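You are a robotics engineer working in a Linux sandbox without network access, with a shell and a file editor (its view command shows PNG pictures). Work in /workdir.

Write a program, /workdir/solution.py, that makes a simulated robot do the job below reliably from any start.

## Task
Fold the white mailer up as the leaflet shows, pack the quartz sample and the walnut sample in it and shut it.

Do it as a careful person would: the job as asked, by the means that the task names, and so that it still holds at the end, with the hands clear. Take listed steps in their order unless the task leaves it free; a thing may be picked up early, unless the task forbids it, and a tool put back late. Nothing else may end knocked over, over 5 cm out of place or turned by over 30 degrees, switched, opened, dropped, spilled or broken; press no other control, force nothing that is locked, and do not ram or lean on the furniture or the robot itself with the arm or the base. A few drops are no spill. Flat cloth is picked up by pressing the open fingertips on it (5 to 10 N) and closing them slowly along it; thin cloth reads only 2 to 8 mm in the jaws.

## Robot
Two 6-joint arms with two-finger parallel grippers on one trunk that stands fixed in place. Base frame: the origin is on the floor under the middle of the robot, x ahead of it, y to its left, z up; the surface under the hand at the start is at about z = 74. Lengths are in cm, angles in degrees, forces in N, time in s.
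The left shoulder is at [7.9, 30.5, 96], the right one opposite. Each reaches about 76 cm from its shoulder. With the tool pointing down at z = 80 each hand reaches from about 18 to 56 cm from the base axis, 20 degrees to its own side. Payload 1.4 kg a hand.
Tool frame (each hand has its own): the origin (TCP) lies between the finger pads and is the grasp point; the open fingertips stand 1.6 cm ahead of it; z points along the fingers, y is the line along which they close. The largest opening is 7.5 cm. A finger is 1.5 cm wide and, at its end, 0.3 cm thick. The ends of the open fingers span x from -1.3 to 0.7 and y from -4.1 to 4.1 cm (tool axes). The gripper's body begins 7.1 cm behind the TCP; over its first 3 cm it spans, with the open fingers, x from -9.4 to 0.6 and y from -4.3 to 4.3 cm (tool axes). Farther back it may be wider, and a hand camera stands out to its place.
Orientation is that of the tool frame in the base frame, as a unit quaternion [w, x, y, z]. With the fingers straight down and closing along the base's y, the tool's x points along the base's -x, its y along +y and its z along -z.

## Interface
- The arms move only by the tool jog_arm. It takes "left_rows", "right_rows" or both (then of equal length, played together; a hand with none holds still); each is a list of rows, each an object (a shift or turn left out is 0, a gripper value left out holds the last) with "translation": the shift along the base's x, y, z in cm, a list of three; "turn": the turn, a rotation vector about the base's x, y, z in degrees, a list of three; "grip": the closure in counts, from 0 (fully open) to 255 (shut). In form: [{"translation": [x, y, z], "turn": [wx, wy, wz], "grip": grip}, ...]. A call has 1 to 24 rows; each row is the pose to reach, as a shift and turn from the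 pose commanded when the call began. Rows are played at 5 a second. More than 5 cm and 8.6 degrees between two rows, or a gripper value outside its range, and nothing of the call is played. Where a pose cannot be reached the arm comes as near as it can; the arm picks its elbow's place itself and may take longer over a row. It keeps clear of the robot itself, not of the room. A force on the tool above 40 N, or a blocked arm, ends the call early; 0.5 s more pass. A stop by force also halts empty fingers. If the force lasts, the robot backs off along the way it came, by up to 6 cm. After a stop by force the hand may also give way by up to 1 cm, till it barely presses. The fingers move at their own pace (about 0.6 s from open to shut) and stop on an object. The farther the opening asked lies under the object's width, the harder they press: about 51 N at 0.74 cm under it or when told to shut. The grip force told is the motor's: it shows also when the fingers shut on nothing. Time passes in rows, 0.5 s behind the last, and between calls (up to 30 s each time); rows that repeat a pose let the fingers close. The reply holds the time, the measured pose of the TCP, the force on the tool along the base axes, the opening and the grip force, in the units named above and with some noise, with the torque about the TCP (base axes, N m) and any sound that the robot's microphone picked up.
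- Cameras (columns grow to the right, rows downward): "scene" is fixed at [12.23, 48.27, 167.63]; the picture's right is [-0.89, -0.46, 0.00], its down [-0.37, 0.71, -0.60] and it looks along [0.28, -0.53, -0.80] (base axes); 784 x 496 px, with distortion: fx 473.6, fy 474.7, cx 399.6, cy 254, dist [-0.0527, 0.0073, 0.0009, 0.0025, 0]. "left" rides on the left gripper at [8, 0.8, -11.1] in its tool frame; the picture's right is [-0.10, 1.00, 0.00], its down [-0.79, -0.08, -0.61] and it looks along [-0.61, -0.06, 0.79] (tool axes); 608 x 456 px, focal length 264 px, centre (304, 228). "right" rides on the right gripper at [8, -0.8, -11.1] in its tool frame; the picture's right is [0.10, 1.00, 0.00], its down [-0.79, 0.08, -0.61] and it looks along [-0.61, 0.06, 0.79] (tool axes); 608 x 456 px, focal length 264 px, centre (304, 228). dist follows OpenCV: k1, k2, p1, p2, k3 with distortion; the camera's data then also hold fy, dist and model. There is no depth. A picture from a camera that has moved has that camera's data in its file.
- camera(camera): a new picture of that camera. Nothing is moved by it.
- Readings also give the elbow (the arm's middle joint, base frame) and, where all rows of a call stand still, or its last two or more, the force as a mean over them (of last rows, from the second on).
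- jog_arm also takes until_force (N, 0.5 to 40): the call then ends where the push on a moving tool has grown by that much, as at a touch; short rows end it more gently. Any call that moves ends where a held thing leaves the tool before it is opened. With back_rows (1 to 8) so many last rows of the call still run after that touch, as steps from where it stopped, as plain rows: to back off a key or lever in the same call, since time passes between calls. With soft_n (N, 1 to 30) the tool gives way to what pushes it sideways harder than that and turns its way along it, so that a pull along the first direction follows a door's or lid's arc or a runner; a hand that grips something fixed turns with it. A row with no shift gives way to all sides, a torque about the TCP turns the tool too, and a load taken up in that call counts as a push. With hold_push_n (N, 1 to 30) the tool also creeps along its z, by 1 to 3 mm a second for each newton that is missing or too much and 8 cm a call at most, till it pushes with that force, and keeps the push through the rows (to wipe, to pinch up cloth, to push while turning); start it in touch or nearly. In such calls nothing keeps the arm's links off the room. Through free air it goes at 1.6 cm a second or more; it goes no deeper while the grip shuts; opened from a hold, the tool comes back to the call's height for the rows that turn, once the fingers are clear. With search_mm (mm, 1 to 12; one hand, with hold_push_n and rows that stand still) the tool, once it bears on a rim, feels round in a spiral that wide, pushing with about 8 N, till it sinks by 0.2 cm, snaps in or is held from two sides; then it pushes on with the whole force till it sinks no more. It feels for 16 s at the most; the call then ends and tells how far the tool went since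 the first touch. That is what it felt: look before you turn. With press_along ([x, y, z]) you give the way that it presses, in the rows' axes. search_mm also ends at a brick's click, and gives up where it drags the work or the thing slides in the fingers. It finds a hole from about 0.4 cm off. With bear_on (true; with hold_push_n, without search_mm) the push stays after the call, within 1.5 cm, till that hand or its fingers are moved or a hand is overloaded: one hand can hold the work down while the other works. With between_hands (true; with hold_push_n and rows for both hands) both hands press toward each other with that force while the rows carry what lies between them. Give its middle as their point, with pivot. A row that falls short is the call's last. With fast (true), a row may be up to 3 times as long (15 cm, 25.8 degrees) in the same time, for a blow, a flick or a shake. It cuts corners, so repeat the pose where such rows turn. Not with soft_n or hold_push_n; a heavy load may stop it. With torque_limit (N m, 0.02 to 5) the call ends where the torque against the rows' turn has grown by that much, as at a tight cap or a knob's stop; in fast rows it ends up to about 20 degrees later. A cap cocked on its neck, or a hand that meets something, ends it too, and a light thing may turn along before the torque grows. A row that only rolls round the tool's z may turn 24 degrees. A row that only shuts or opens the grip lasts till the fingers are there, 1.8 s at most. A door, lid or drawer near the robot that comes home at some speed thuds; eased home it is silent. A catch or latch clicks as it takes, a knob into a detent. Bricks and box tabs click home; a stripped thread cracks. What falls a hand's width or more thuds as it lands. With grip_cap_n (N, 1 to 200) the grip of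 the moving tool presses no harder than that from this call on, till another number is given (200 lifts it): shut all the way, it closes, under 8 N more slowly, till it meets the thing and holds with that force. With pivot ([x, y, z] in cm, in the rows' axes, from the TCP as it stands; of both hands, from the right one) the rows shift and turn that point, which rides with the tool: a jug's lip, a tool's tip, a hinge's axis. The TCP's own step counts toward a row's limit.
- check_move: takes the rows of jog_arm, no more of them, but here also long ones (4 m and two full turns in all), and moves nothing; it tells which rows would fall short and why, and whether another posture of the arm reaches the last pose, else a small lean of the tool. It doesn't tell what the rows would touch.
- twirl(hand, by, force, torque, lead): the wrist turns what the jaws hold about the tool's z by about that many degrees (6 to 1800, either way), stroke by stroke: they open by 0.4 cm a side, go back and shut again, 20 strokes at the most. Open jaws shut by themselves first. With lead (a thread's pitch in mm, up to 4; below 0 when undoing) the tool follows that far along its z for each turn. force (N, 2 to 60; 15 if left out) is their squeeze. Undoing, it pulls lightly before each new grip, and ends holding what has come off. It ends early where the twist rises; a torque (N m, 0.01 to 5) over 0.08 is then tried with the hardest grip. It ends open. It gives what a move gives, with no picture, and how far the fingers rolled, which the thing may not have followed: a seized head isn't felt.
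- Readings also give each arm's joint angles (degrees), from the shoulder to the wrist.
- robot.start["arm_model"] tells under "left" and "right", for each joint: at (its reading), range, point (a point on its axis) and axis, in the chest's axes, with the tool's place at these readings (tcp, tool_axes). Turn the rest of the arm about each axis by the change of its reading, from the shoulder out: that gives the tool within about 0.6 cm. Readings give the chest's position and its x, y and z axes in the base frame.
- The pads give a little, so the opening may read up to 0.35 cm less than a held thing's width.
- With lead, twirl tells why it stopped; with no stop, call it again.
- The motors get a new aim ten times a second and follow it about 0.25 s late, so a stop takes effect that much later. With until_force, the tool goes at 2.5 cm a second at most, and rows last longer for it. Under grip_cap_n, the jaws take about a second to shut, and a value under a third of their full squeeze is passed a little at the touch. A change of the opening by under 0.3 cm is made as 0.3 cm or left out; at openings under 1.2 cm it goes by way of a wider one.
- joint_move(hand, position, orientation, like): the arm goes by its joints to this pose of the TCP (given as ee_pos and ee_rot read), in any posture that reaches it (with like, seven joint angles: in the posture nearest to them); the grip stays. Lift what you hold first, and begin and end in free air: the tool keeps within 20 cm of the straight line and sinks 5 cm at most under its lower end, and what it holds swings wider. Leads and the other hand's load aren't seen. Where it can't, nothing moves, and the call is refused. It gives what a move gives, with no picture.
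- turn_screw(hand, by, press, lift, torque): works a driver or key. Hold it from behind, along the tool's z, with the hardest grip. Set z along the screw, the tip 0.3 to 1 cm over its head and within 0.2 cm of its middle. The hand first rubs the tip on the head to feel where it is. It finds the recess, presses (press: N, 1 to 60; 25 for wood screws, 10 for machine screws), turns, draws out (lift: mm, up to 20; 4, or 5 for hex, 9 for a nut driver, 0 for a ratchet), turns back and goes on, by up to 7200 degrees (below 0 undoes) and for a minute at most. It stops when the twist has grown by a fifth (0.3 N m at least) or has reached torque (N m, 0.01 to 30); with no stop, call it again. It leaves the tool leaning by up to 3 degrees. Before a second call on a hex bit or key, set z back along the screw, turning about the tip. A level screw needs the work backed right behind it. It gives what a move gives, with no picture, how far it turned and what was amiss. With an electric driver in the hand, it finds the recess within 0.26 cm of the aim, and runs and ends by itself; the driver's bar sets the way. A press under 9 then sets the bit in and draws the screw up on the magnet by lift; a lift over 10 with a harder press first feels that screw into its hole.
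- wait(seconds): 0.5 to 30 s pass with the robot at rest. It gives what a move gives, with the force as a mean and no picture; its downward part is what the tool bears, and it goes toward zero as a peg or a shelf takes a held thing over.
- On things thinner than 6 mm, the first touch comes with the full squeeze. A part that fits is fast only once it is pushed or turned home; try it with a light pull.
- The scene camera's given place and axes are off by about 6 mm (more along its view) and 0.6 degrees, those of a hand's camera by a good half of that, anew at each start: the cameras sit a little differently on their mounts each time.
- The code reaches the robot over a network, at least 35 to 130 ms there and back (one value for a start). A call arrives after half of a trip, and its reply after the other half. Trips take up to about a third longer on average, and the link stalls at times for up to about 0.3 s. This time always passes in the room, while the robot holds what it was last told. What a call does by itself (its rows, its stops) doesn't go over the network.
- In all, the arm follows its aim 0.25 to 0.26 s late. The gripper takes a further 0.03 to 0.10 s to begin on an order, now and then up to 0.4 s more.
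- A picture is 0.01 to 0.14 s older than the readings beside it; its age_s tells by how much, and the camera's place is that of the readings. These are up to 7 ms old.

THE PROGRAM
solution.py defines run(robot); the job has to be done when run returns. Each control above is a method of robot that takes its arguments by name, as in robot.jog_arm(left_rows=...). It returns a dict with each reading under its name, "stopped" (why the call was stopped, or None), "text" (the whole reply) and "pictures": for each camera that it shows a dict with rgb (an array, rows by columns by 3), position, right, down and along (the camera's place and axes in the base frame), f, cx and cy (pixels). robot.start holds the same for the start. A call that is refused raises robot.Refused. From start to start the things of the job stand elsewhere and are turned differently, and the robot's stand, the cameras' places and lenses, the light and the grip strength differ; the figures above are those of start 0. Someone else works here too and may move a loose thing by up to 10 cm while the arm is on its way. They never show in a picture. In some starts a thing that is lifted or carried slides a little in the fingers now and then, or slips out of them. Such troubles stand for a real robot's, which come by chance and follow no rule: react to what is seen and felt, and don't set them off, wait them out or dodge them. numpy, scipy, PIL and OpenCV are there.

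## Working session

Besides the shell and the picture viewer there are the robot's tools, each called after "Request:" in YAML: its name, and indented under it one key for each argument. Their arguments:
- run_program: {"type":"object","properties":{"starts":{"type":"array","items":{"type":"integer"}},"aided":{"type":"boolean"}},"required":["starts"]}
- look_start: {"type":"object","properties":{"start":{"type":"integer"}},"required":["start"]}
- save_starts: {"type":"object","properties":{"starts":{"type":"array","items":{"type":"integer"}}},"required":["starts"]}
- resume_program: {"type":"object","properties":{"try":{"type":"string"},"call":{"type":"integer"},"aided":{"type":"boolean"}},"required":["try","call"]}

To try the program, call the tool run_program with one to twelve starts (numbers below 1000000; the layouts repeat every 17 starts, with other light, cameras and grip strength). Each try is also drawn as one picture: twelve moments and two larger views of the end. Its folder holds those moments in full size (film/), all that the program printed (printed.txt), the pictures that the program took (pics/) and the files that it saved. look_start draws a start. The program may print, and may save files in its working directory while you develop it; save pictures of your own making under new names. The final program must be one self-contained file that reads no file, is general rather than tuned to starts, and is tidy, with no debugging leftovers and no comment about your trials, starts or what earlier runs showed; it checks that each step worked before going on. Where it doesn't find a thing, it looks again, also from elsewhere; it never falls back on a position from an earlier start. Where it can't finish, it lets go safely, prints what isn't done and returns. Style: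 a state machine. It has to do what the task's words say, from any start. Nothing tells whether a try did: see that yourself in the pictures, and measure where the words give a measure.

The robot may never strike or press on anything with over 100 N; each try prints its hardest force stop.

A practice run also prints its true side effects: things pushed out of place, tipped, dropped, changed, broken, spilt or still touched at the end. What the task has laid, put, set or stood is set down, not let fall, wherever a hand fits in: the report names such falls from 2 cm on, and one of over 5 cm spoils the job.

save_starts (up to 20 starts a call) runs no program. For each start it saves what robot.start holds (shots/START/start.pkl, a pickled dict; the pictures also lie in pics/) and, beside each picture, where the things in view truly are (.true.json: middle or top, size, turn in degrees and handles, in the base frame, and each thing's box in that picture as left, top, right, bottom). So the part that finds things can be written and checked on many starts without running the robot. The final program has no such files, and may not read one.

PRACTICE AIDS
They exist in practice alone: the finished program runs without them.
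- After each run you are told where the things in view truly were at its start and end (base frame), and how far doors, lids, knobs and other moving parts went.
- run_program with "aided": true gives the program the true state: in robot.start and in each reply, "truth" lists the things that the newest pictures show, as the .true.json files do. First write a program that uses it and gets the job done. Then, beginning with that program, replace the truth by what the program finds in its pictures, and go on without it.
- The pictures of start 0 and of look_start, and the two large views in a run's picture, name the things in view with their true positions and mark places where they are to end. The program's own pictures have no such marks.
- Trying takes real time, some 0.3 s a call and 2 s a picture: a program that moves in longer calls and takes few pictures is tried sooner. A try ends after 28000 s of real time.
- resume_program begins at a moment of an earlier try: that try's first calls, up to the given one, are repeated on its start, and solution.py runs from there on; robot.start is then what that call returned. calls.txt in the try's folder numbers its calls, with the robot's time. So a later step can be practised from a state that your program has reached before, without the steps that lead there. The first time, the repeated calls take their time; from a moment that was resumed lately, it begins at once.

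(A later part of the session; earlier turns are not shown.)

```bash
cd /workdir; cat src/40_see.py src/42_find.py
```

```text
# ------------------------------------------------------------------ seeing the mailer

CAMERAS = ('left', 'right', 'scene')
FINGERTIP = np.array([0.65, 3.85, 0.9])
HAND_SPREAD = np.array([0.4, 0.4, 0.4, 3, 1, 3, 0.15, 0.15, 0.12, 0.15, 0.25, 0, 0.04, 0.04, 0.06, 0.35, 0.35, 0.35])
SCENE_SPREAD = np.array([0.0] * 12 + [0.6, 0.6, 1.0, 0.6, 0.6, 0.6])
VIEW_SLACK = np.array([0.06, 0.06, 0.06, 0.15, 0.15, 0.15])
ON_BENCH = np.array([1, 1, 0, 0, 0, 3.0])
HELD = np.array([1, 1, 0.3, 2, 1, 3.0])


class Calibration:
    """For each camera the twelve errors of its arm and the six of its mount."""

    def __init__(self, errors=None):
        self.errors = np.zeros((3, 18)) if errors is None else errors
        self.arms = {hand: Arm(hand, errors[:12]) for hand, errors in zip(HANDS, self.errors)}


def wood_blueness(rgb):
    """The ratio of blue to red that the bench has in a picture."""
    red, _, blue = cv2.blur(rgb, (3, 3))[::3, ::3].reshape(-1, 3).T + 1.0
    return np.percentile((blue / red)[red >= min(50, red.max())], 20)


class View:
    """A picture, with its camera and how the arms stood; in white, the bench is dark whether lit or shaded."""

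    def __init__(self, camera, picture, joints, openings, wood):
        self.camera, self.joints, self.openings = camera, joints, openings
        self.rgb = picture['rgb']
        red, _, self.blue = cv2.split(cv2.GaussianBlur(self.rgb.astype(np.float32), (0, 0), 0.7))
        self.white = self.blue - wood * red
        self.focal = np.array([picture['f'], picture.get('fy', picture['f'])], float)
        self.middle = np.array([picture['cx'], picture['cy']], float) - 0.5
        self.distortion = picture.get('dist')
        self.frame = pose(picture['position'], axes_from(picture['along'], picture['right']))
        self.mount = self.frame
        if camera in HANDS:
            self.mount = inverse(link_frames(SHOULDER[camera], joints[camera])[6]) @ self.frame
        self.clear = None

    def frame_by(self, calibration):
        """The camera's pose; a hand's camera errs about the fingertips, which it sees."""
        error = shifted(calibration.errors[CAMERAS.index(self.camera), 12:])
        if self.camera not in HANDS:
            return self.mount @ error
        pivot = pose(FINGERTIP * (1, 0, 1))
        return calibration.arms[self.camera].tool(self.joints[self.camera]) @ pivot @ error @ inverse(pivot) @ self.mount

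    def place(self, calibration):
        """Set the camera's pose, and mark the pixels that the arms leave clear."""
        self.frame = self.frame_by(calibration)
        covered = np.zeros(self.blue.shape, np.uint8)
        shell = np.array([unit(p) for p in itertools.product((-1, 0, 1), repeat=3) if any(p)]) * 1.15
        for hand, arm in calibration.arms.items():
            middles = arm.balls(self.joints[hand], self.openings[hand])
            pixels, depth = self.project(middles[:, None] + BALL_RADIUS[:, None, None] * shell)
            for outline in pixels[(depth > 1.5).all(1)]:
                cv2.fillConvexPoly(covered, cv2.convexHull(outline.round().astype(np.int32)), 1)
        covered = cv2.morphologyEx(covered, cv2.MORPH_CLOSE, np.ones((15, 15), np.uint8))
        self.clear = 1 - cv2.dilate(covered, np.ones((7, 7), np.uint8)).astype(np.float32)
        return self

    def without(self, outlines):
        """Mark as not clear what lies behind these outlines."""
        for outline in outlines:
            pixels, depth = self.project(outline)
            if (depth > 1).sum() > 2:
                hull = cv2.convexHull(pixels[depth > 1].round().astype(np.int32))
                cv2.polylines(cv2.fillConvexPoly(self.clear, hull, 0), [hull], True, 0, 5)
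        return self

    def project(self, points):
        local = (points - self.frame[:3, 3]) @ self.frame[:3, :3]
        depth = local[..., 2]
        flat = np.clip(local[..., :2] / np.maximum(depth, 1e-3)[..., None], -8, 8)
        if self.distortion is not None:
            k1, k2, p1, p2, k3 = self.distortion
            x, y = np.moveaxis(np.clip(flat, -1.5, 1.5), -1, 0)
            r2 = x * x + y * y
            k = 1 + r2 * (k1 + r2 * (k2 + r2 * k3))
            flat = np.stack([x * k + 2 * p1 * x * y + p2 * (r2 + 2 * x * x),
                             y * k + p1 * (r2 + 2 * y * y) + 2 * p2 * x * y], -1)
        return flat * self.focal + self.middle, depth

    @staticmethod
    def sample(image, pixels):
        pixels = pixels.astype(np.float32)
        return cv2.remap(image, pixels[..., 0], pixels[..., 1], cv2.INTER_LINEAR)


def mount_shift(views):
    """How far a hand's camera sits off its given place, by where its pictures show the open fingertips."""
    view, image = views[0], np.max([view.blue for view in views], 0)
    rays, tips = [], []
    for side in SIDES:
        tip = FINGERTIP * (1, side, 1)
        local = carry(inverse(view.mount), tip)
        corner = (local[:2] / local[2] * view.focal + view.middle).round().astype(int) - (25, 26)
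        window = image[corner[1]:corner[1] + 62, corner[0]:corner[0] + 50]
        dark, light = np.percentile(window, 5), np.median(window[:8])
        finger = np.clip((light - window) / (light - dark + 1e-6) * 2 - 0.5, 0, 1)
        rows, columns = np.indices(window.shape)
        last_row = np.interp(60, np.cumsum(finger.sum(1)), rows[:, 0] + 0.5)
        end = finger * np.clip(last_row - rows + 0.5, 0, 1)
        pixel = corner + np.array([(end * columns).sum(), (end * rows).sum()]) / (end.sum() + 1e-6)
        ray = view.mount[:3, :3] @ unit([*(pixel - view.middle) / view.focal, 1])
        rays.append(np.eye(3) - np.outer(ray, ray))
        tips.append(rays[-1] @ (tip - view.mount[:3, 3]))
    shift = np.linalg.solve(sum(rays), sum(tips))
    return shift if np.linalg.norm(shift) < 1.5 else np.zeros(3)


def meetings(eye, points, frames, margin):
    """How far beyond each point the line of sight meets each panel; infinite where it passes by."""
    beyond = []
    for name in NAMES:
        back, panel = inverse(frames[name]), PANELS[name]
        start, ends = carry(back, eye), carry(back, points)
        share = start[2] / (start[2] - ends[:, 2] + 1e-9)
        inside = ((start + share[:, None] * (ends - start)) @ panel.normals.T - panel.bounds).max(1) < margin
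        beyond.append(np.where(inside & (share > 0), share - 1, np.inf))
    return np.array(beyond).T * np.linalg.norm(points - eye, axis=1)[:, None]


def dot(a, b):
    return (a * b).sum(-1)


class Edges:
    """Where a view should show a step from white card to the bench or to the card's dark cut face."""

    def __init__(self, view, mailer):
        self.view = view
        frames = mailer.frames()
        stack = np.array([frames[name] for name in NAMES])
        index, side = np.tile(np.arange(len(EDGE_PANEL)), 2), np.repeat([1, -1], len(EDGE_PANEL))
        panel, parent = EDGE_PANEL[index], EDGE_PARENT[index]
        points, along, out = (np.einsum('nij,nj->ni', stack[panel, :3, :3], way[index])
                              for way in (EDGE_POINT, EDGE_ALONG, EDGE_OUT))
        points, face, eye = points + stack[panel, :3, 3], stack[panel, :3, 2], view.frame[:3, 3]
        sight = (points - eye) / np.linalg.norm(points - eye, axis=1)[:, None]
        across = np.cross(sight, along) * side[:, None]
        across /= np.linalg.norm(across, axis=1)[:, None] + 1e-9
        cut_shows = (parent < 0) & (dot(out, sight) < -0.3)
        corner = face * (np.sign(dot(face, across)) * np.where(cut_shows, -1, 1))[:, None]
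        points = points + CARD / 2 * np.where(parent[:, None] < 0, corner, across)
        pixels, depth = view.project(points)
        on_bench = points + sight * ((BENCH - points[:, 2]) / np.minimum(sight[:, 2], -1e-3))[:, None]
        open_view = (on_bench[:, 0] < 85) & (np.abs(on_bench[:, 1]) < 62)
        white, beside = (np.isfinite(meetings(eye, points + gap * across, frames, 0)).any(1) for gap in (-0.35, 0.2))
        own = (panel[:, None] == np.arange(len(NAMES))) | (parent[:, None] == np.arange(len(NAMES)))
        shown = white & (cut_shows | (open_view & ~beside & (dot(across, out) > 0)))
        shown &= (depth > 3) & (view.sample(view.clear, pixels[None])[0] > 0.99)
        shown &= ~((meetings(eye, points, frames, 0.2) < -0.4) & ~own).any(1)
        self.panel, self.points, self.pixels = panel[shown], points[shown], pixels[shown]
        tangent = view.project(self.points + 0.01 * along[shown])[0] - self.pixels
        step = (view.project(self.points + 0.01 * across[shown])[0] - self.pixels) / 0.01
        normal = tangent[:, ::-1] * (1, -1) / (np.linalg.norm(tangent, axis=1)[:, None] + 1e-9)
        scale = (normal * step).sum(1)
        self.normal = normal * np.sign(scale)[:, None]
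        gradient = across[shown] * np.abs(scale)[:, None]
        self.response = np.hstack([gradient, np.cross(self.points, gradient)])

    def search(self, reach):
        """For each edge point how many pixels off the picture has it, and how sure that is, from 0 to 1."""
        if not len(self.points):
            return np.zeros(0), np.zeros(0)
        steps = np.arange(-reach - 1.5, reach + 1.6, 0.5)
        pixels = self.pixels[:, None] + self.normal[:, None] * steps[:, None]
        profile = self.view.sample(self.view.white, pixels)
        clear = self.view.sample(self.view.clear, pixels) > 0.99
        inner, outer = profile[:, :-4], profile[:, 4:]
        drop = (inner - outer) * (clear[:, :-4] & clear[:, 4:])
        contrast = drop / (np.maximum(inner, 0) + 20)
        offsets = steps[2:-2]
        peak = (drop[:, 1:-1] >= drop[:, :-2]) & (drop[:, 1:-1] >= drop[:, 2:])
        sure = np.clip((contrast[:, 1:-1] - 0.08) / 0.15, 0, 1) * peak
        best = (sure * (1 - 0.5 * (offsets[1:-1] / reach) ** 2)).argmax(1)
        rows = np.arange(len(best))
        a, b, c = (drop[rows, best + k] for k in range(3))
        fine = np.clip(0.5 * (a - c) / (a - 2 * b + c - 1e-6), -1, 1)
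        return offsets[best + 1] + 0.5 * fine, sure[rows, best]


class Fit:
    """A mailer, and if asked a calibration, moved from a guess till the edges lie on those of the pictures."""

    def __init__(self, views, guess, calibration, box_spread, hinge_spread, reaches=(16, 10, 6, 4, 3, 2), calibrate=False):
        self.views, self.guess, self.errors, self.calibrate = views, guess, calibration.errors, calibrate
        self.calibration = calibration
        parts = [box_spread, [hinge_spread.get(name, 0) for name in HINGES], np.tile(VIEW_SLACK, len(views))]
        parts += [HAND_SPREAD, HAND_SPREAD, SCENE_SPREAD] * calibrate
        self.spread, self.bounds = np.concatenate(parts), np.cumsum([len(part) for part in parts])
        change = np.zeros(len(self.spread))
        for reach in reaches:
            self.apply(change * self.spread)
            rows, offsets, weights = self.measure(reach)
            step = np.zeros(len(change))
            for scale in reach * np.array([1, 0.5, 0.25, 0.17]):
                weight = weights / (scale ** 2 + (offsets - rows @ step) ** 2) / 4
                step = np.linalg.solve((rows.T * weight) @ rows + np.eye(len(step)), rows.T @ (weight * offsets) - change)
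            change += step
        self.apply(change * self.spread)
        edges = [Edges(view, self.mailer) for view in views]
        self.panels = np.concatenate([edge.panel for edge in edges])
        self.sure = np.concatenate([edge.search(2)[1] for edge in edges])
        self.score = self.sure.sum() - 0.3 * len(self.sure) - (change[6:self.bounds[1]] ** 2).sum() / 2

    def share(self):
        """What share of the edges that should show the pictures bear out."""
        return self.sure.sum() / (len(self.sure) + 10)

    def apply(self, change):
        box, hinges, slack, errors = np.split(change, self.bounds[:3])
        self.mailer = Mailer(self.guess.frame @ shifted(box),
                             {name: self.guess.angles[name] + d for name, d in zip(HINGES, hinges)})
        if self.calibrate:
            self.calibration = Calibration(self.errors + errors.reshape(3, -1))
        for view, own in zip(self.views, slack.reshape(-1, 6)):
            view.frame = view.frame_by(self.calibration) @ shifted(own)

    def measure(self, reach):
        """How each edge point would move with each unknown, how far off it is, and how sure that is."""
        frames = self.mailer.frames()
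        hinges = np.array([twist(frames[name][:3, :3] @ PANELS[name].axis, carry(frames[name], PANELS[name].crease))
                           for name in HINGES])
        nudged = [Calibration(self.calibration.errors + 0.01 * error) for error in np.eye(18) if self.calibrate]
        rows, found = [], []
        for k, view in enumerate(self.views):
            edges = Edges(view, self.mailer)
            row = np.zeros((len(edges.panel), len(self.spread)))
            box, creases, slack, errors = np.split(row, self.bounds[:3], axis=1)
            box[:] = edges.response @ np.array(free_twists(self.mailer.frame)).T
            creases[:] = (edges.response @ hinges.T) * CARRIES[edges.panel]
            slack[:, 6 * k:6 * k + 6] = -edges.response @ np.array(free_twists(view.frame)).T
            for index, calibration in enumerate(nudged, 18 * CAMERAS.index(view.camera)):
                motion = view.frame_by(calibration) @ inverse(view.frame_by(self.calibration))
                errors[:, index] = -edges.response @ [*motion[:3, 3], *np.radians(rotation_vector(motion))] / 0.01
            rows.append(row * self.spread)
            found.append(edges.search(reach))
        return np.vstack(rows), *np.hstack(found)


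# ------------------------------------------------------------------ searching the bench

SAMPLE = np.array([10.0, 5.0, 1.8])
SAMPLE_OUTLINE = np.array([(5, 2.5, 0), (-5, 2.5, 0), (-5, -2.5, 0), (5, -2.5, 0)], float)
CELL = 0.5
GRID = np.stack([*np.meshgrid(np.arange(5, 90, CELL), np.arange(-72, 72, CELL), indexing='ij')], -1)


def from_above(view, image, height=BENCH):
    """An image of a view as a map of the bench, and where that map is valid."""
    points = np.dstack([GRID, np.full(GRID.shape[:2], height)])
    pixels, depth = view.project(points)
    steep = view.frame[2, 3] - height > 0.3 * np.linalg.norm(points - view.frame[:3, 3], axis=2)
    return view.sample(image, pixels), (view.sample(view.clear, pixels) > 0.99) & (depth > 3) & steep


def map_value(image, points):
    cells = np.clip(((points[..., :2] - GRID[0, 0]) / CELL).round().astype(int), 0, np.array(image.shape[:2]) - 1)
    return image[cells[..., 0], cells[..., 1]]


def distance_map(marked):
    return CELL * cv2.distanceTransform((~marked).astype(np.uint8), cv2.DIST_L2, 3).clip(0, 1000)


def footprint(outlines):
    """The cells of the map that lie under any of these convex outlines."""
    covered = np.zeros(GRID.shape[:2], np.uint8)
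    for outline in outlines:
        cv2.fillConvexPoly(covered, ((outline[:, :2] - GRID[0, 0]) / CELL).round().astype(np.int32)[:, ::-1].copy(), 1)
    return covered > 0


def tints(view, height=BENCH):
    """A map of a view's brightness, redness and yellowness as they differ from the bench's, and where it is valid."""
    rgb, valid = from_above(view, view.rgb, height)
    red, green, blue = np.moveaxis(np.log(rgb.astype(np.float32) + 5), -1, 0)
    tint = np.dstack([green, red - green, green - blue])
    near = tint[valid & (GRID[..., 0] > 32) & (GRID[..., 0] < 70) & (np.abs(GRID[..., 1]) < 56)]
    if len(near) < 500:
        return tint, valid & False
    warmth = near[:, 1] + near[:, 2]
    return tint - np.median(near[warmth > np.percentile(warmth, 85) - 0.12], 0), valid


def find_blank(views):
    """The flat blank whose outline lies best on the steps from white to dark."""
    slopes, counts = np.zeros((2, *GRID.shape[:2]), np.float32), np.zeros(GRID.shape[:2], np.float32)
    for view in views:
        blue, valid = from_above(view, view.blue)
        slope = np.array(np.gradient(cv2.GaussianBlur(np.log(blue + 10), (0, 0), 1.0)))
        valid = cv2.erode(valid.astype(np.uint8), np.ones((5, 5), np.uint8))
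        slopes += valid * slope / np.maximum(np.hypot(*slope), 0.04)
        counts += valid
    slopes = [cv2.GaussianBlur(slope / np.maximum(counts, 1), (0, 0), 1.0) for slope in slopes]
    cut, half, best = EDGE_PARENT < 0, int(31 / CELL), (-np.inf,)
    for yaw in range(0, 360, 3):
        axes = rotation(Z * yaw)[:2]
        cells = tuple((EDGE_POINT[cut] @ axes.T / CELL + half).round().astype(int).T)
        score = 0
        for slope, outward in zip(slopes, axes @ EDGE_OUT[cut].T):
            kernel = np.zeros((2 * half + 1, 2 * half + 1), np.float32)
            np.add.at(kernel, cells, -outward)
            score = score + cv2.filter2D(slope, -1, kernel, borderType=cv2.BORDER_CONSTANT)
        best = max(best, (score.max(), *GRID[np.unravel_index(score.argmax(), score.shape)], yaw))
    return Mailer.lying(*best[1:])


def fit_calibration(views):
    """The flat blank and the errors of joints and cameras; each arm's are sought from several offsets of its wrist."""
    errors = np.zeros((3, 18))
    own = [[view for view in views if view.camera == camera] for camera in CAMERAS]
    errors[:2, 12:15] = [mount_shift(some) for some in own[:2]]
    blank = find_blank([view.place(Calibration(errors)) for view in views])
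    for index in range(len(HANDS)):
        fits = []
        for offsets in itertools.product((0, -5, 5), repeat=2):
            errors[index, [3, 5]] = offsets
            fits.append(Fit(own[index] + own[2], blank, Calibration(errors), ON_BENCH, {}, (25, 15, 8, 4), calibrate=True))
            if fits[-1].share() > 0.85:
                break
        best = max(fits, key=lambda fit: fit.score)
        blank, errors[index, [3, 5]] = best.mailer, best.calibration.errors[index, [3, 5]]
    start = Calibration(errors)
    return Fit([view.place(start) for view in views], blank, start, ON_BENCH, {}, (20, 12, 8, 5, 3, 2), calibrate=True)


def find_edge(views, covered):
    """The x of the bench's front edge: the last step in colour that the views agree on; None if they show none."""
    steps = []
    for view in views:
        tint, valid = tints(view)
        valid = ((valid & ~covered)[2:] & (valid & ~covered)[:-2]).reshape(len(tint) - 2, -1, 16).all(2)
        step = np.abs(np.median((tint[2:] - tint[:-2]).reshape(*valid.shape, 16, 3), 2)) @ (1, 2, 2)
        steps.append(np.where(valid, step, -1)[:, 3:-3])
    profile = np.array([np.percentile(row[row >= 0], 30) if (row >= 0).sum() > 4 else 0 for row in np.hstack(steps)])
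    xs = GRID[1:-1, 0, 0]
    rows = np.flatnonzero((xs > ROBOT_DECK[1][0] + 1) & (xs < 42))
    leads = [min(profile[k], 0.3) + profile[k] / 100 - profile[k + 3:rows[-1] + 8].max() for k in rows]
    top = rows[np.argmax(leads)] + np.arange(-1, 2)
    return float(np.average(xs[top], weights=profile[top] ** 2)) if max(leads) > 0.03 else None


def find_clutter(views, covered):
    """The cells under anything large that stands on the far part of the bench: most views show no wood there."""
    votes = np.zeros(GRID.shape[:2])
    for view in views:
        tint, valid = tints(view)
        votes += valid * np.where(cv2.blur(tint[..., 1], (3, 3)) < -0.05, 1, -1.5)
    pale = ((votes > 0) & ~covered & (GRID[..., 0] > 45)).astype(np.uint8)
    pale = cv2.morphologyEx(pale, cv2.MORPH_CLOSE, np.ones((5, 5), np.uint8))
    return cv2.morphologyEx(pale, cv2.MORPH_OPEN, np.ones((17, 17), np.uint8)) > 0


def find_samples(views, covered):
    """Blocks of a sample's size whose colour is not the bench's, the plainest first."""
    height = BENCH + SAMPLE[2] / 2
    odd, counts = np.zeros((2, *GRID.shape[:2]), np.float32)
    for view in views:
        tint, valid = tints(view, height)
        weight = (valid & ~covered) / (np.linalg.norm(GRID - view.frame[:2, 3], axis=2) + 15) ** 2
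        odd += weight * np.clip(np.abs(tint[..., 1]) / 0.06 + np.abs(tint[..., 0]) - 0.4, 0, 1)
        counts += weight
    odd = np.where(counts > 0, odd / (counts + 1e-9), 0.3).astype(np.float32)
    offsets, yaws, scores = GRID[:37, :37] - GRID[18, 18], np.arange(0, 180, 4), []
    for yaw in yaws:
        beyond = (np.abs(offsets @ rotation(Z * yaw)[:2, :2]) - SAMPLE[:2] / 2).max(-1)
        inside, ring = np.clip(0.5 - beyond, 0, 1), np.clip(np.minimum(beyond, 2.5 - beyond), 0, 1)
        scores.append(cv2.filter2D(odd, -1, (inside / inside.sum() - ring / ring.sum()).astype(np.float32)))
    scores, found = np.array(scores), []
    while scores.max() > 0.48:
        turn, *cell = np.unravel_index(scores.argmax(), scores.shape)
        found.append(pose((*GRID[tuple(cell)], height), rotation(Z * yaws[turn])))
        scores[:, np.linalg.norm(GRID - GRID[tuple(cell)], axis=2) < 6] = 0
    return found
```

```bash
cd /workdir; cat src/45_room.py src/50_rig.py src/60_job.py
```

```text
# ------------------------------------------------------------------ keeping clear

ROBOT_DECK = (np.array([-20, -45, 81.0]), np.array([15.7, 45, 86.0]))


def slab_distance(points, frame, outline, thickness):
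    """About how far points are from a convex slab that lies round the x-y plane of its frame."""
    local = carry(inverse(frame), points)
    normals, bounds = half_planes(outline)
    beside = (local @ normals.T - bounds).max(-1)
    return np.hypot(np.maximum(beside, 0), np.maximum(np.abs(local[..., 2]) - thickness / 2, 0))


class Room:
    """What one arm has to keep clear of: bench, robot, mailer, samples and whatever else stands about."""

    def __init__(self, arm, opening, other_arm, mailer, samples, clutter):
        self.arm, self.opening, self.other_arm, self.clutter = arm, opening, other_arm, clutter
        self.slabs = [(frame, SAMPLE_OUTLINE, SAMPLE[2]) for frame in samples]
        if mailer:
            self.slabs += [(frame, PANELS[name].outline, CARD) for name, frame in mailer.frames().items()]

    def clearance(self, postures, fingers=True):
        """For each set of joint angles the least gap round the arm, with or without its fingers."""
        balls = np.array([self.arm.balls(joints, self.opening) for joints in postures])
        deck = np.linalg.norm(np.maximum(np.maximum(ROBOT_DECK[0] - balls, balls - ROBOT_DECK[1]), 0), axis=-1)
        squares = (balls ** 2).sum(-1)[..., None] + (self.other_arm ** 2).sum(-1) - 2 * balls @ self.other_arm.T
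        arm = (np.sqrt(np.maximum(squares, 0)) - BALL_RADIUS).min(-1)
        gaps = [balls[..., 2] - BENCH, deck - 1, arm - 2, map_value(self.clutter, balls)]
        gaps += [slab_distance(balls, *slab) for slab in self.slabs]
        return (np.min(gaps, 0) - BALL_RADIUS)[:, fingers | (BALL_SIDE == 0)].min(1)

    def passes(self, a, b, ends, gap):
        """Whether the straight way between two postures is clear; less will do close to the whole way's ends."""
        postures = np.linspace(a, b, int(joint_span(a, b) / 2) + 2)
        needed = np.min([np.minimum(gap, own - 0.3 + np.abs(postures - end).max(1) / 12) for end, own in ends], 0)
        return bool((self.clearance(postures) >= needed).all())

    def way(self, start, goal, gap):
        """Postures that lead from start to goal clear of everything, or None."""
        ends = list(zip((start, goal), self.clearance([start, goal])))
        if self.passes(start, goal, ends, gap):
            return [start, goal]
        random = np.random.default_rng(0)
        trees = ([[start]], [[goal]])
        for attempt in range(400):
            tree, other = trees[attempt % 2], trees[1 - attempt % 2]
            branch = tree[random.integers(len(tree))]
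            tool = self.arm.tool(branch[-1])
            tool[:3, 3] += (Z * random.uniform(0, 1) - tool[:3, 2] * random.uniform(0, 1)) * random.uniform(3, 14)
            stray = random.normal(size=6) * (5, 5, 3, 12, 12, 20) * min(1.0, attempt / 40)
            posture = self.arm.joints(shifted_in_place(tool, stray))
            if joint_margin(posture) < 4 or not self.passes(branch[-1], posture, ends, gap):
                continue
            tree.append(branch + [posture])
            for rest in sorted(other, key=lambda b: joint_span(posture, b[-1]))[:3]:
                if self.passes(posture, rest[-1], ends, gap):
                    way = tree[-1] + rest[::-1]
                    return self.shortened(way[::-1] if attempt % 2 else way, ends, gap)
        return None

    def shortened(self, way, ends, gap):
        for k in range(len(way) - 2, 0, -1):
            if self.passes(way[k - 1], way[k + 1], ends, gap):
                del way[k]
        return way


def joint_span(a, b):
    return float((np.abs(a - b) * (1.5, 1.5, 1.3, 1, 0.8, 0.5)).max())


def shifted_in_place(tool, six):
    return pose(tool[:3, 3] + six[:3], rotation(six[3:]) @ tool[:3, :3])


# ------------------------------------------------------------------ moving

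SHUT, OPEN = 0.0, 7.5


class Setback(Exception):
    """A step did not go as it should."""


def quaternion_axes(quaternion):
    w, *vector = unit(quaternion)
    size = np.linalg.norm(vector)
    return rotation(np.array(vector) / (size + 1e-12) * math.degrees(2 * math.atan2(size, w)))


class Rig:
    """Moves the hands to true poses, whatever their readings' errors, and takes pictures."""

    def __init__(self, robot):
        self.robot = robot
        self.reply = robot.start
        self.calibration = Calibration()
        self.command = {hand: self.reading(hand) for hand in HANDS}
        self.target = {hand: self.tool(hand) for hand in HANDS}
        self.jaws = {hand: OPEN for hand in HANDS}
        self.holding = set()
        self.heard = []
        self.woods = {camera: [wood_blueness(robot.start['pictures'][camera]['rgb'])] for camera in CAMERAS}

    def recalibrate(self, calibration):
        self.calibration = calibration
        self.target = {hand: self.tool(hand) for hand in HANDS}

    def arm(self, hand):
        return self.calibration.arms[hand]

    def reading(self, hand):
        return pose(self.reply[hand + '_ee_pos'], quaternion_axes(self.reply[hand + '_ee_rot']))

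    def joints(self, hand):
        return solve_joints(SHOULDER[hand], self.reading(hand))

    def tool(self, hand):
        return self.arm(hand).tool(self.joints(hand))

    def strain(self, hand):
        """How far the fingertips are told to go beyond where they are."""
        return carry(self.target[hand], TIP) - carry(self.tool(hand), TIP)

    def opening(self, hand):
        return self.reply[hand + '_opening']

    def force(self, hand):
        return np.array(self.reply[hand + '_contact_force'], float)

    def as_command(self, hand, tool):
        return link_frames(SHOULDER[hand], self.arm(hand).joints(tool))[6]

    def move(self, paths, jaws=None, step=3.0, turn=7.5, rest=0, **options):
        """Take the hands through their lists of poses together; False if that was cut short.

        jaws gives for a hand its opening, or one for each pose."""
        jaws = jaws or {}
        paths = {hand: [self.target[hand]] for hand in jaws if hand not in paths} | paths
        count = max(map(len, paths.values()))
        paths = {hand: [self.target[hand], *path] + path[-1:] * (count - len(path)) for hand, path in paths.items()}
        widths = {hand: np.broadcast_to(jaws.get(hand, self.jaws[hand]), count) for hand in paths}
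        rows = {hand: [] for hand in paths}
        for k in range(count):
            gaps = np.array([apart(path[k], path[k + 1]) for path in paths.values()])
            parts = max(1, math.ceil((gaps / (step, turn)).max() - 1e-3))
            for hand, path in paths.items():
                before = widths[hand][max(k - 1, 0)]
                rows[hand] += [(between(path[k], path[k + 1], share), before + share * (widths[hand][k] - before))
                               for share in np.arange(1, parts + 1) / parts]
        rows = {hand: row + row[-1:] * rest for hand, row in rows.items()}
        total = len(next(iter(rows.values())))
        return all(self.jog({hand: row[k:k + 22] for hand, row in rows.items()}, options) for k in range(0, total, 22))

    def jog(self, rows, options):
        commands = {hand: [self.as_command(hand, tool) for tool, _ in row] for hand, row in rows.items()}
        lead = max((np.array(apart(self.command[h], commands[h][0])) / (4.9, 8.4)).max() for h in rows)
        arguments = {}
        for hand, row in rows.items():
            start = self.command[hand]
            extra = [between(start, commands[hand][0], k / math.ceil(lead)) for k in range(1, math.ceil(lead))]
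            widths = [row[0][1]] * len(extra) + [width for _, width in row]
            arguments[hand + '_rows'] = [
                {'translation': (aim[:3, 3] - start[:3, 3]).tolist(),
                 'turn': rotation_vector(aim[:3, :3] @ start[:3, :3].T).tolist(),
                 'grip': int(round(255 * (1 - width / OPEN)))} for aim, width in zip(extra + commands[hand], widths)]
        self.reply = self.robot.jog_arm(**arguments, **options)
        self.heard += re.findall(r'\w+', self.reply.get('heard', ''))
        cut_short = bool(self.reply['stopped']) or any('reach' in key for key in self.reply)
        brushed = re.search(r'row (\d+) \((\w+) hand\): the held thing left', self.reply['stopped'] or '')
        for hand, row in rows.items():
            self.command[hand], (self.target[hand], self.jaws[hand]) = commands[hand][-1], row[-1]
            if cut_short:
                self.command[hand], self.target[hand] = self.reading(hand), self.tool(hand)
        if brushed and brushed[2] not in self.holding:
            done = max(0, int(brushed[1]) - 1 - len(extra))
            return self.jog({hand: row[done:] for hand, row in rows.items()}, options)
        return not cut_short

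    def wait(self, seconds):
        self.reply = self.robot.wait(seconds=seconds)

    def look(self, camera):
        return self.view(camera, self.robot.camera(camera=camera)['pictures'][camera])

    def view(self, camera, picture):
        joints, openings = ({hand: read(hand) for hand in HANDS} for read in (self.joints, self.opening))
        self.woods[camera].append(wood_blueness(picture['rgb']))
        return View(camera, picture, joints, openings, np.percentile(self.woods[camera], 35)).place(self.calibration)


# ------------------------------------------------------------------ the job

EYE, SIGHT = np.array([8, 0, -11.1]), unit((-0.36, 0, 0.93))
BEARINGS = ((90, 110, 70, 130, 160), (150, 170, 130), (55, 70, 40))


def leaning(toward, lean, camera):
    """The tool's axes with its wrist leaning toward one heading and its camera on the side of another."""
    c, s = cos_sin(lean)
    return axes_from(-c * Z - s * heading(toward), heading(camera))


def moved(tool, shift):
    return pose(tool[:3, 3] + shift, tool[:3, :3])


def raised(tool, height):
    return moved(tool, height * Z)


def withdrawn(tool, distance):
    return tool @ pose(-distance * Z)


class Stance:
    """Poses of a hand, given in the mailer's frame, mirrored in x if asked, with heights above its underside."""

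    def __init__(self, mailer, mirror=1):
        self.origin = carry(mailer.frame, -Z * CARD / 2)
        self.axes = mailer.frame[:3, :3] * (mirror, 1, 1)

    def point(self, place):
        return self.origin + self.axes @ place

    def local(self, point):
        return self.axes.T @ (point - self.origin)

    def hand(self, tip, lean=(0, 0), camera=180):
        """The fingertips at tip, the wrist leaning toward +x and +y by lean, the camera on the side of that heading."""
        axes = axes_from(-self.axes @ [*np.tan(np.radians(lean)), 1], self.axes @ heading(camera))
        return pose(self.point(tip) - axes @ TIP, axes)


def by_finger(tool, opening, side):
    """The pose of open jaws whose finger toward side stands where the tool's shut fingers stood."""
    return tool @ pose(-np.sign(tool[:3, 1] @ side) * opening / 2 * Y)


def behind(angle, radius, gap=0.45):
    """Where, across a crease and above the bench, a fingertip pushes its flap to this angle."""
    c, s = cos_sin(angle)
    return radius * c + gap * s, CARD / 2 + radius * s - gap * c


class Worker:
    """What is known of the bench, and the motions and looks that all steps share."""

    def __init__(self, robot):
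        self.rig = Rig(robot)
        self.mailer = None
        self.edge = None
        self.clutter = distance_map(GRID[..., 0] > 57)
        self.samples = {}
        self.packed = []
        self.locked = set()
        self.exacting = False
        self.lookouts = itertools.cycle([[(38, 40), (40, 14)], [(32, 44), (46, 28)], [(44, 44), (32, 24)]])
        self.holding = self.rig.holding

    def room(self, hand, mailer=None):
        rig, mate = self.rig, other(hand)
        return Room(rig.arm(hand), rig.opening(hand), rig.arm(mate).balls(rig.joints(mate), rig.opening(mate)),
                    mailer or self.mailer, self.samples.values(), self.clutter)

    def merit(self, hand, path, mailer=None, fingers=False):
        """How roomy a list of poses is, for the joints and for the arm; the fingers count only if asked."""
        postures = [self.rig.arm(hand).joints(tool) for tool in path]
        return min(min(map(joint_margin, postures)) / 4, self.room(hand, mailer).clearance(postures, fingers).min())

    def go(self, hand, tool, opening=None):
        """Bring a hand to a pose by a clear way."""
        rig, room = self.rig, self.room(hand)
        opening = rig.jaws[hand] if opening is None else opening
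        room.opening = max(room.opening, opening)
        goal = room.arm.joints(tool)
        way = joint_margin(goal) > 0 and (room.way(rig.joints(hand), goal, 2.0) or room.way(rig.joints(hand), goal, 0.8))
        if not way:
            raise Setback(f'the {hand} hand finds no clear way')
        path = [room.arm.tool(joints) for a, b in zip(way, way[1:])
                for joints in np.linspace(a, b, int(joint_span(a, b) / 6) + 2)[1:]]
        self.move({hand: path}, {hand: opening}, step=4, rest=1)

    def move(self, paths, jaws=None, **options):
        if not self.rig.move(paths, jaws, **options):
            raise Setback('a move was cut short')

    def grip_on(self, hand, panel='front'):
        """For a hand that pinches a panel, the function that gives its pose for each state of the mailer."""
        grip = inverse(self.mailer.frames()[panel]) @ self.rig.tool(hand)
        grip = pose(grip[:3, 3] * (1, 1, 0), axes_from(grip[:3, 2] * (1, 1, 0), grip[:3, 0] * (1, 1, 0)))
        return lambda mailer, angle: mailer.folded({panel: angle}).frames()[panel] @ grip

    def bear_down(self, hand, tool, newtons):
        """Aim a hand deeper and deeper below a pose till it presses that hard; the depth that this took."""
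        self.move({hand: [tool]}, rest=2)
        free = self.rig.force(hand)[2]
        for depth in np.arange(0.4, 1.5, 0.2):
            self.move({hand: [raised(tool, -depth)]}, rest=2)
            if self.rig.force(hand)[2] - free > newtons - 2:
                break
        return depth

    def feel_down(self, hand):
        """Lower a hand till it touches something; the height of its fingertips above the bench."""
        def height():
            return carry(self.rig.tool(hand), TIP)[2] - BENCH
        self.rig.move({hand: [raised(self.rig.tool(hand), -height())]}, step=0.4, until_force=9)
        return height()

    def let_go(self, hand, opening=3.0, distance=5.0):
        self.holding.discard(hand)
        self.move({}, {hand: opening}, rest=2)
        self.move({hand: [withdrawn(self.rig.target[hand], distance)]}, step=1.5)

    def park(self, hand):
        side = OWN_SIDE[hand]
        self.go(hand, pose((26, side * 44, 94), leaning(0, 0, 180 + side * 35)))

    def overlook(self, hand, point, opening=None, bearings=BEARINGS[0]):
        """Hold a hand above its side of the bench, its camera toward a point."""
        side, tools = OWN_SIDE[hand], []
        for lean, bearing, far in itertools.product((15, 25, 5, 38, 50), bearings, (34, 30, 38)):
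            axes = leaning(side * bearing, lean, side * bearing)
            tools.append(pose(point - far * axes @ SIGHT - axes @ EYE, axes))
        tools = [tool for tool in tools if self.rig.arm(hand).joints(tool)[2] > BENT_ELBOW] or tools
        self.go(hand, max(tools, key=lambda tool: min(2.5, self.merit(hand, [tool], fingers=True))), opening)

    def look(self):
        return [self.rig.look(camera) for camera in CAMERAS]

    def survey(self, creases=None, hands=HANDS):
        """Observe the mailer with the free hands held above it, if need be from other sides."""
        for bearings in BEARINGS:
            for hand in hands:
                if hand not in self.holding:
                    self.overlook(hand, self.mailer.centre + 3 * Z, bearings=bearings)
            try:
                return self.observe(self.look(), creases)
            except Setback:
                if bearings is BEARINGS[-1]:
                    raise

    def observe(self, views, creases=None, guesses=None):
        """Fit the mailer to pictures, and search round its place if it is not there.

        creases names those that may have changed, singly or in groups, each with the angles that are worth a try."""
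        creases = {(names,) if names in PANELS else names: angles for names, angles in (creases or {}).items()}
        spread = {name: 8.0 if name in sum(creases, ()) else 1.0 * (abs(angle) > 5)
                  for name, angle in self.mailer.angles.items()}

        def best_of(mailers, **options):
            box = HELD if guesses and self.holding else ON_BENCH
            return max((Fit(views, mailer, self.rig.calibration, box, spread, **options) for mailer in mailers),
                       key=lambda fit: fit.score)

        def refined(mailers):
            fit = best_of(mailers)
            for names, angles in creases.items():
                angles = angles or fit.mailer.angles[names[0]] + np.array([-7, 7])
                fit = best_of([fit.mailer] + [fit.mailer.folded(dict.fromkeys(names, angle)) for angle in angles])
            return fit
        fit = refined(guesses or [self.mailer.level()])
        for yaws in ((0,), (-40, -20, 20, 40)):
            if fit.share() < 0.5 and not self.holding:
                around = [self.mailer.level().moved(shifted((x, y, 0, 0, 0, yaw)))
                          for x, y, yaw in itertools.product(range(-10, 11, 4), range(-10, 11, 4), yaws)]
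                fit = max(fit, refined([best_of(around, reaches=(30, 20, 12, 6)).mailer]), key=lambda fit: fit.score)
        self.fit = fit  # dev
        self.trace('seen')
        if fit.share() < 0.42:
            raise Setback('the mailer does not look as it should')
        self.mailer = fit.mailer

    def confirm(self):
        """Make sure, just before touching it, that the mailer is still where it was."""
        before = self.mailer
        self.observe(self.look())
        if not self.lies_at(before, 1, 4):
            raise Setback('the mailer is no longer where it was')
        self.mailer = before

    def lies_at(self, place, distance, angle):
        return bool((np.array(apart(self.mailer.level().frame, place.level().frame)) < (distance, angle)).all())


class Explorer(Worker):
    """Finds what is on the bench, and the robot's own errors."""

    def look_round(self, spots):
        views = []
        for x, y in spots:
            for hand in HANDS:
                self.overlook(hand, np.array([x, OWN_SIDE[hand] * y, BENCH]), OPEN)
            views += [self.rig.look(hand) for hand in HANDS]
        return views

    def covered(self):
        """The cells of the map on and just round the mailer."""
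        return distance_map(footprint(self.mailer.outlines().values())) < 1.5

    def viewpoints(self, hand, count):
        """Roomy poses, as unlike as may be, from which a hand's camera sees the blank past its fingers."""
        random, room, postures = np.random.default_rng(1), self.room(hand), []
        for _ in range(900):
            axes = leaning(random.uniform(0, 360), random.uniform(0, 60), random.uniform(0, 360))
            sight = axes @ SIGHT
            tool = pose(carry(self.mailer.frame, 2 * Y) - sight * random.uniform(23, 30) - axes @ EYE, axes)
            joints = room.arm.joints(tool)
            if sight[2] < -0.55 and joint_margin(joints) > 8 and joints[2] > BENT_ELBOW and room.clearance([joints])[0] > 3.5:
                postures.append(joints)
        if len(postures) <= count:
            raise Setback(f'the {hand} hand cannot look at the blank')
        spread, chosen = np.array(postures) * (2, 1, 1, 1, 2, 0.5), [0]
        while len(chosen) <= count:
            chosen.append(int(np.linalg.norm(spread[:, None] - spread[chosen], axis=2).min(1).argmax()))
        return [room.arm.tool(postures[k]) for k in sorted(chosen[1:], key=lambda k: postures[k][5])]

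    def calibrate(self):
        """Learn the errors of joints and cameras from pictures of the flat blank."""
        rig, views = self.rig, []
        self.park(HANDS[1])
        for hand in HANDS:
            for tool in self.viewpoints(hand, 8):
                self.go(hand, tool, OPEN)
                rig.wait(0.5)
                views.append(rig.look(hand))
            self.park(hand)
        views.append(rig.look('scene'))
        fit = fit_calibration(views)
        self.fit = fit  # dev
        self.trace('seen')
        if fit.share() < 0.75:
            raise Setback('the pictures of the blank do not agree')
        self.mailer = fit.mailer
        rig.recalibrate(fit.calibration)
        return views

    def samples_in(self, views):
        """The samples that pictures show on the open bench."""
        off_bench = (GRID[..., 0] < self.edge + 0.5) | (GRID[..., 0] > 75) | (np.abs(GRID[..., 1]) > 66)
        views = [view.without(self.mailer.outlines().values()) for view in views]
        return find_samples(views, (self.clutter < 3) | off_bench)

    def explore(self):
        spots = next(self.lookouts)
        views = self.look_round(spots) + [self.rig.look('scene')]
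        self.mailer = find_blank(views)
        self.clutter = distance_map(find_clutter(views, self.covered()))
        more = self.calibrate()
        views = [view.place(self.rig.calibration) for view in views]
        self.clutter = distance_map(find_clutter(views + more, self.covered()))
        self.edge = find_edge([view for view in views + more if view.camera in HANDS], self.covered())
        if self.edge is None:
            raise Setback("the bench's edge does not show")
        self.note_samples(views)

    def note_samples(self, views):
        """Share out the samples that are not yet packed between the hands, looking from elsewhere if one is missing."""
        hands = [hand for hand in HANDS if hand not in self.packed]
        for _ in range(3):
            found = self.samples_in(views)[:len(hands)]
            if len(found) == len(hands):
                self.samples = dict(zip(hands, sorted(found, key=lambda frame: -frame[1, 3])))
                self.trace(f'samples {[(f[:2, 3], round(yaw_of(f))) for f in self.samples.values()]} edge {self.edge:.1f}', ())
                return
            views = self.look_round(next(self.lookouts)) + [self.rig.look('scene')]
        raise Setback('a sample is not to be seen')
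```

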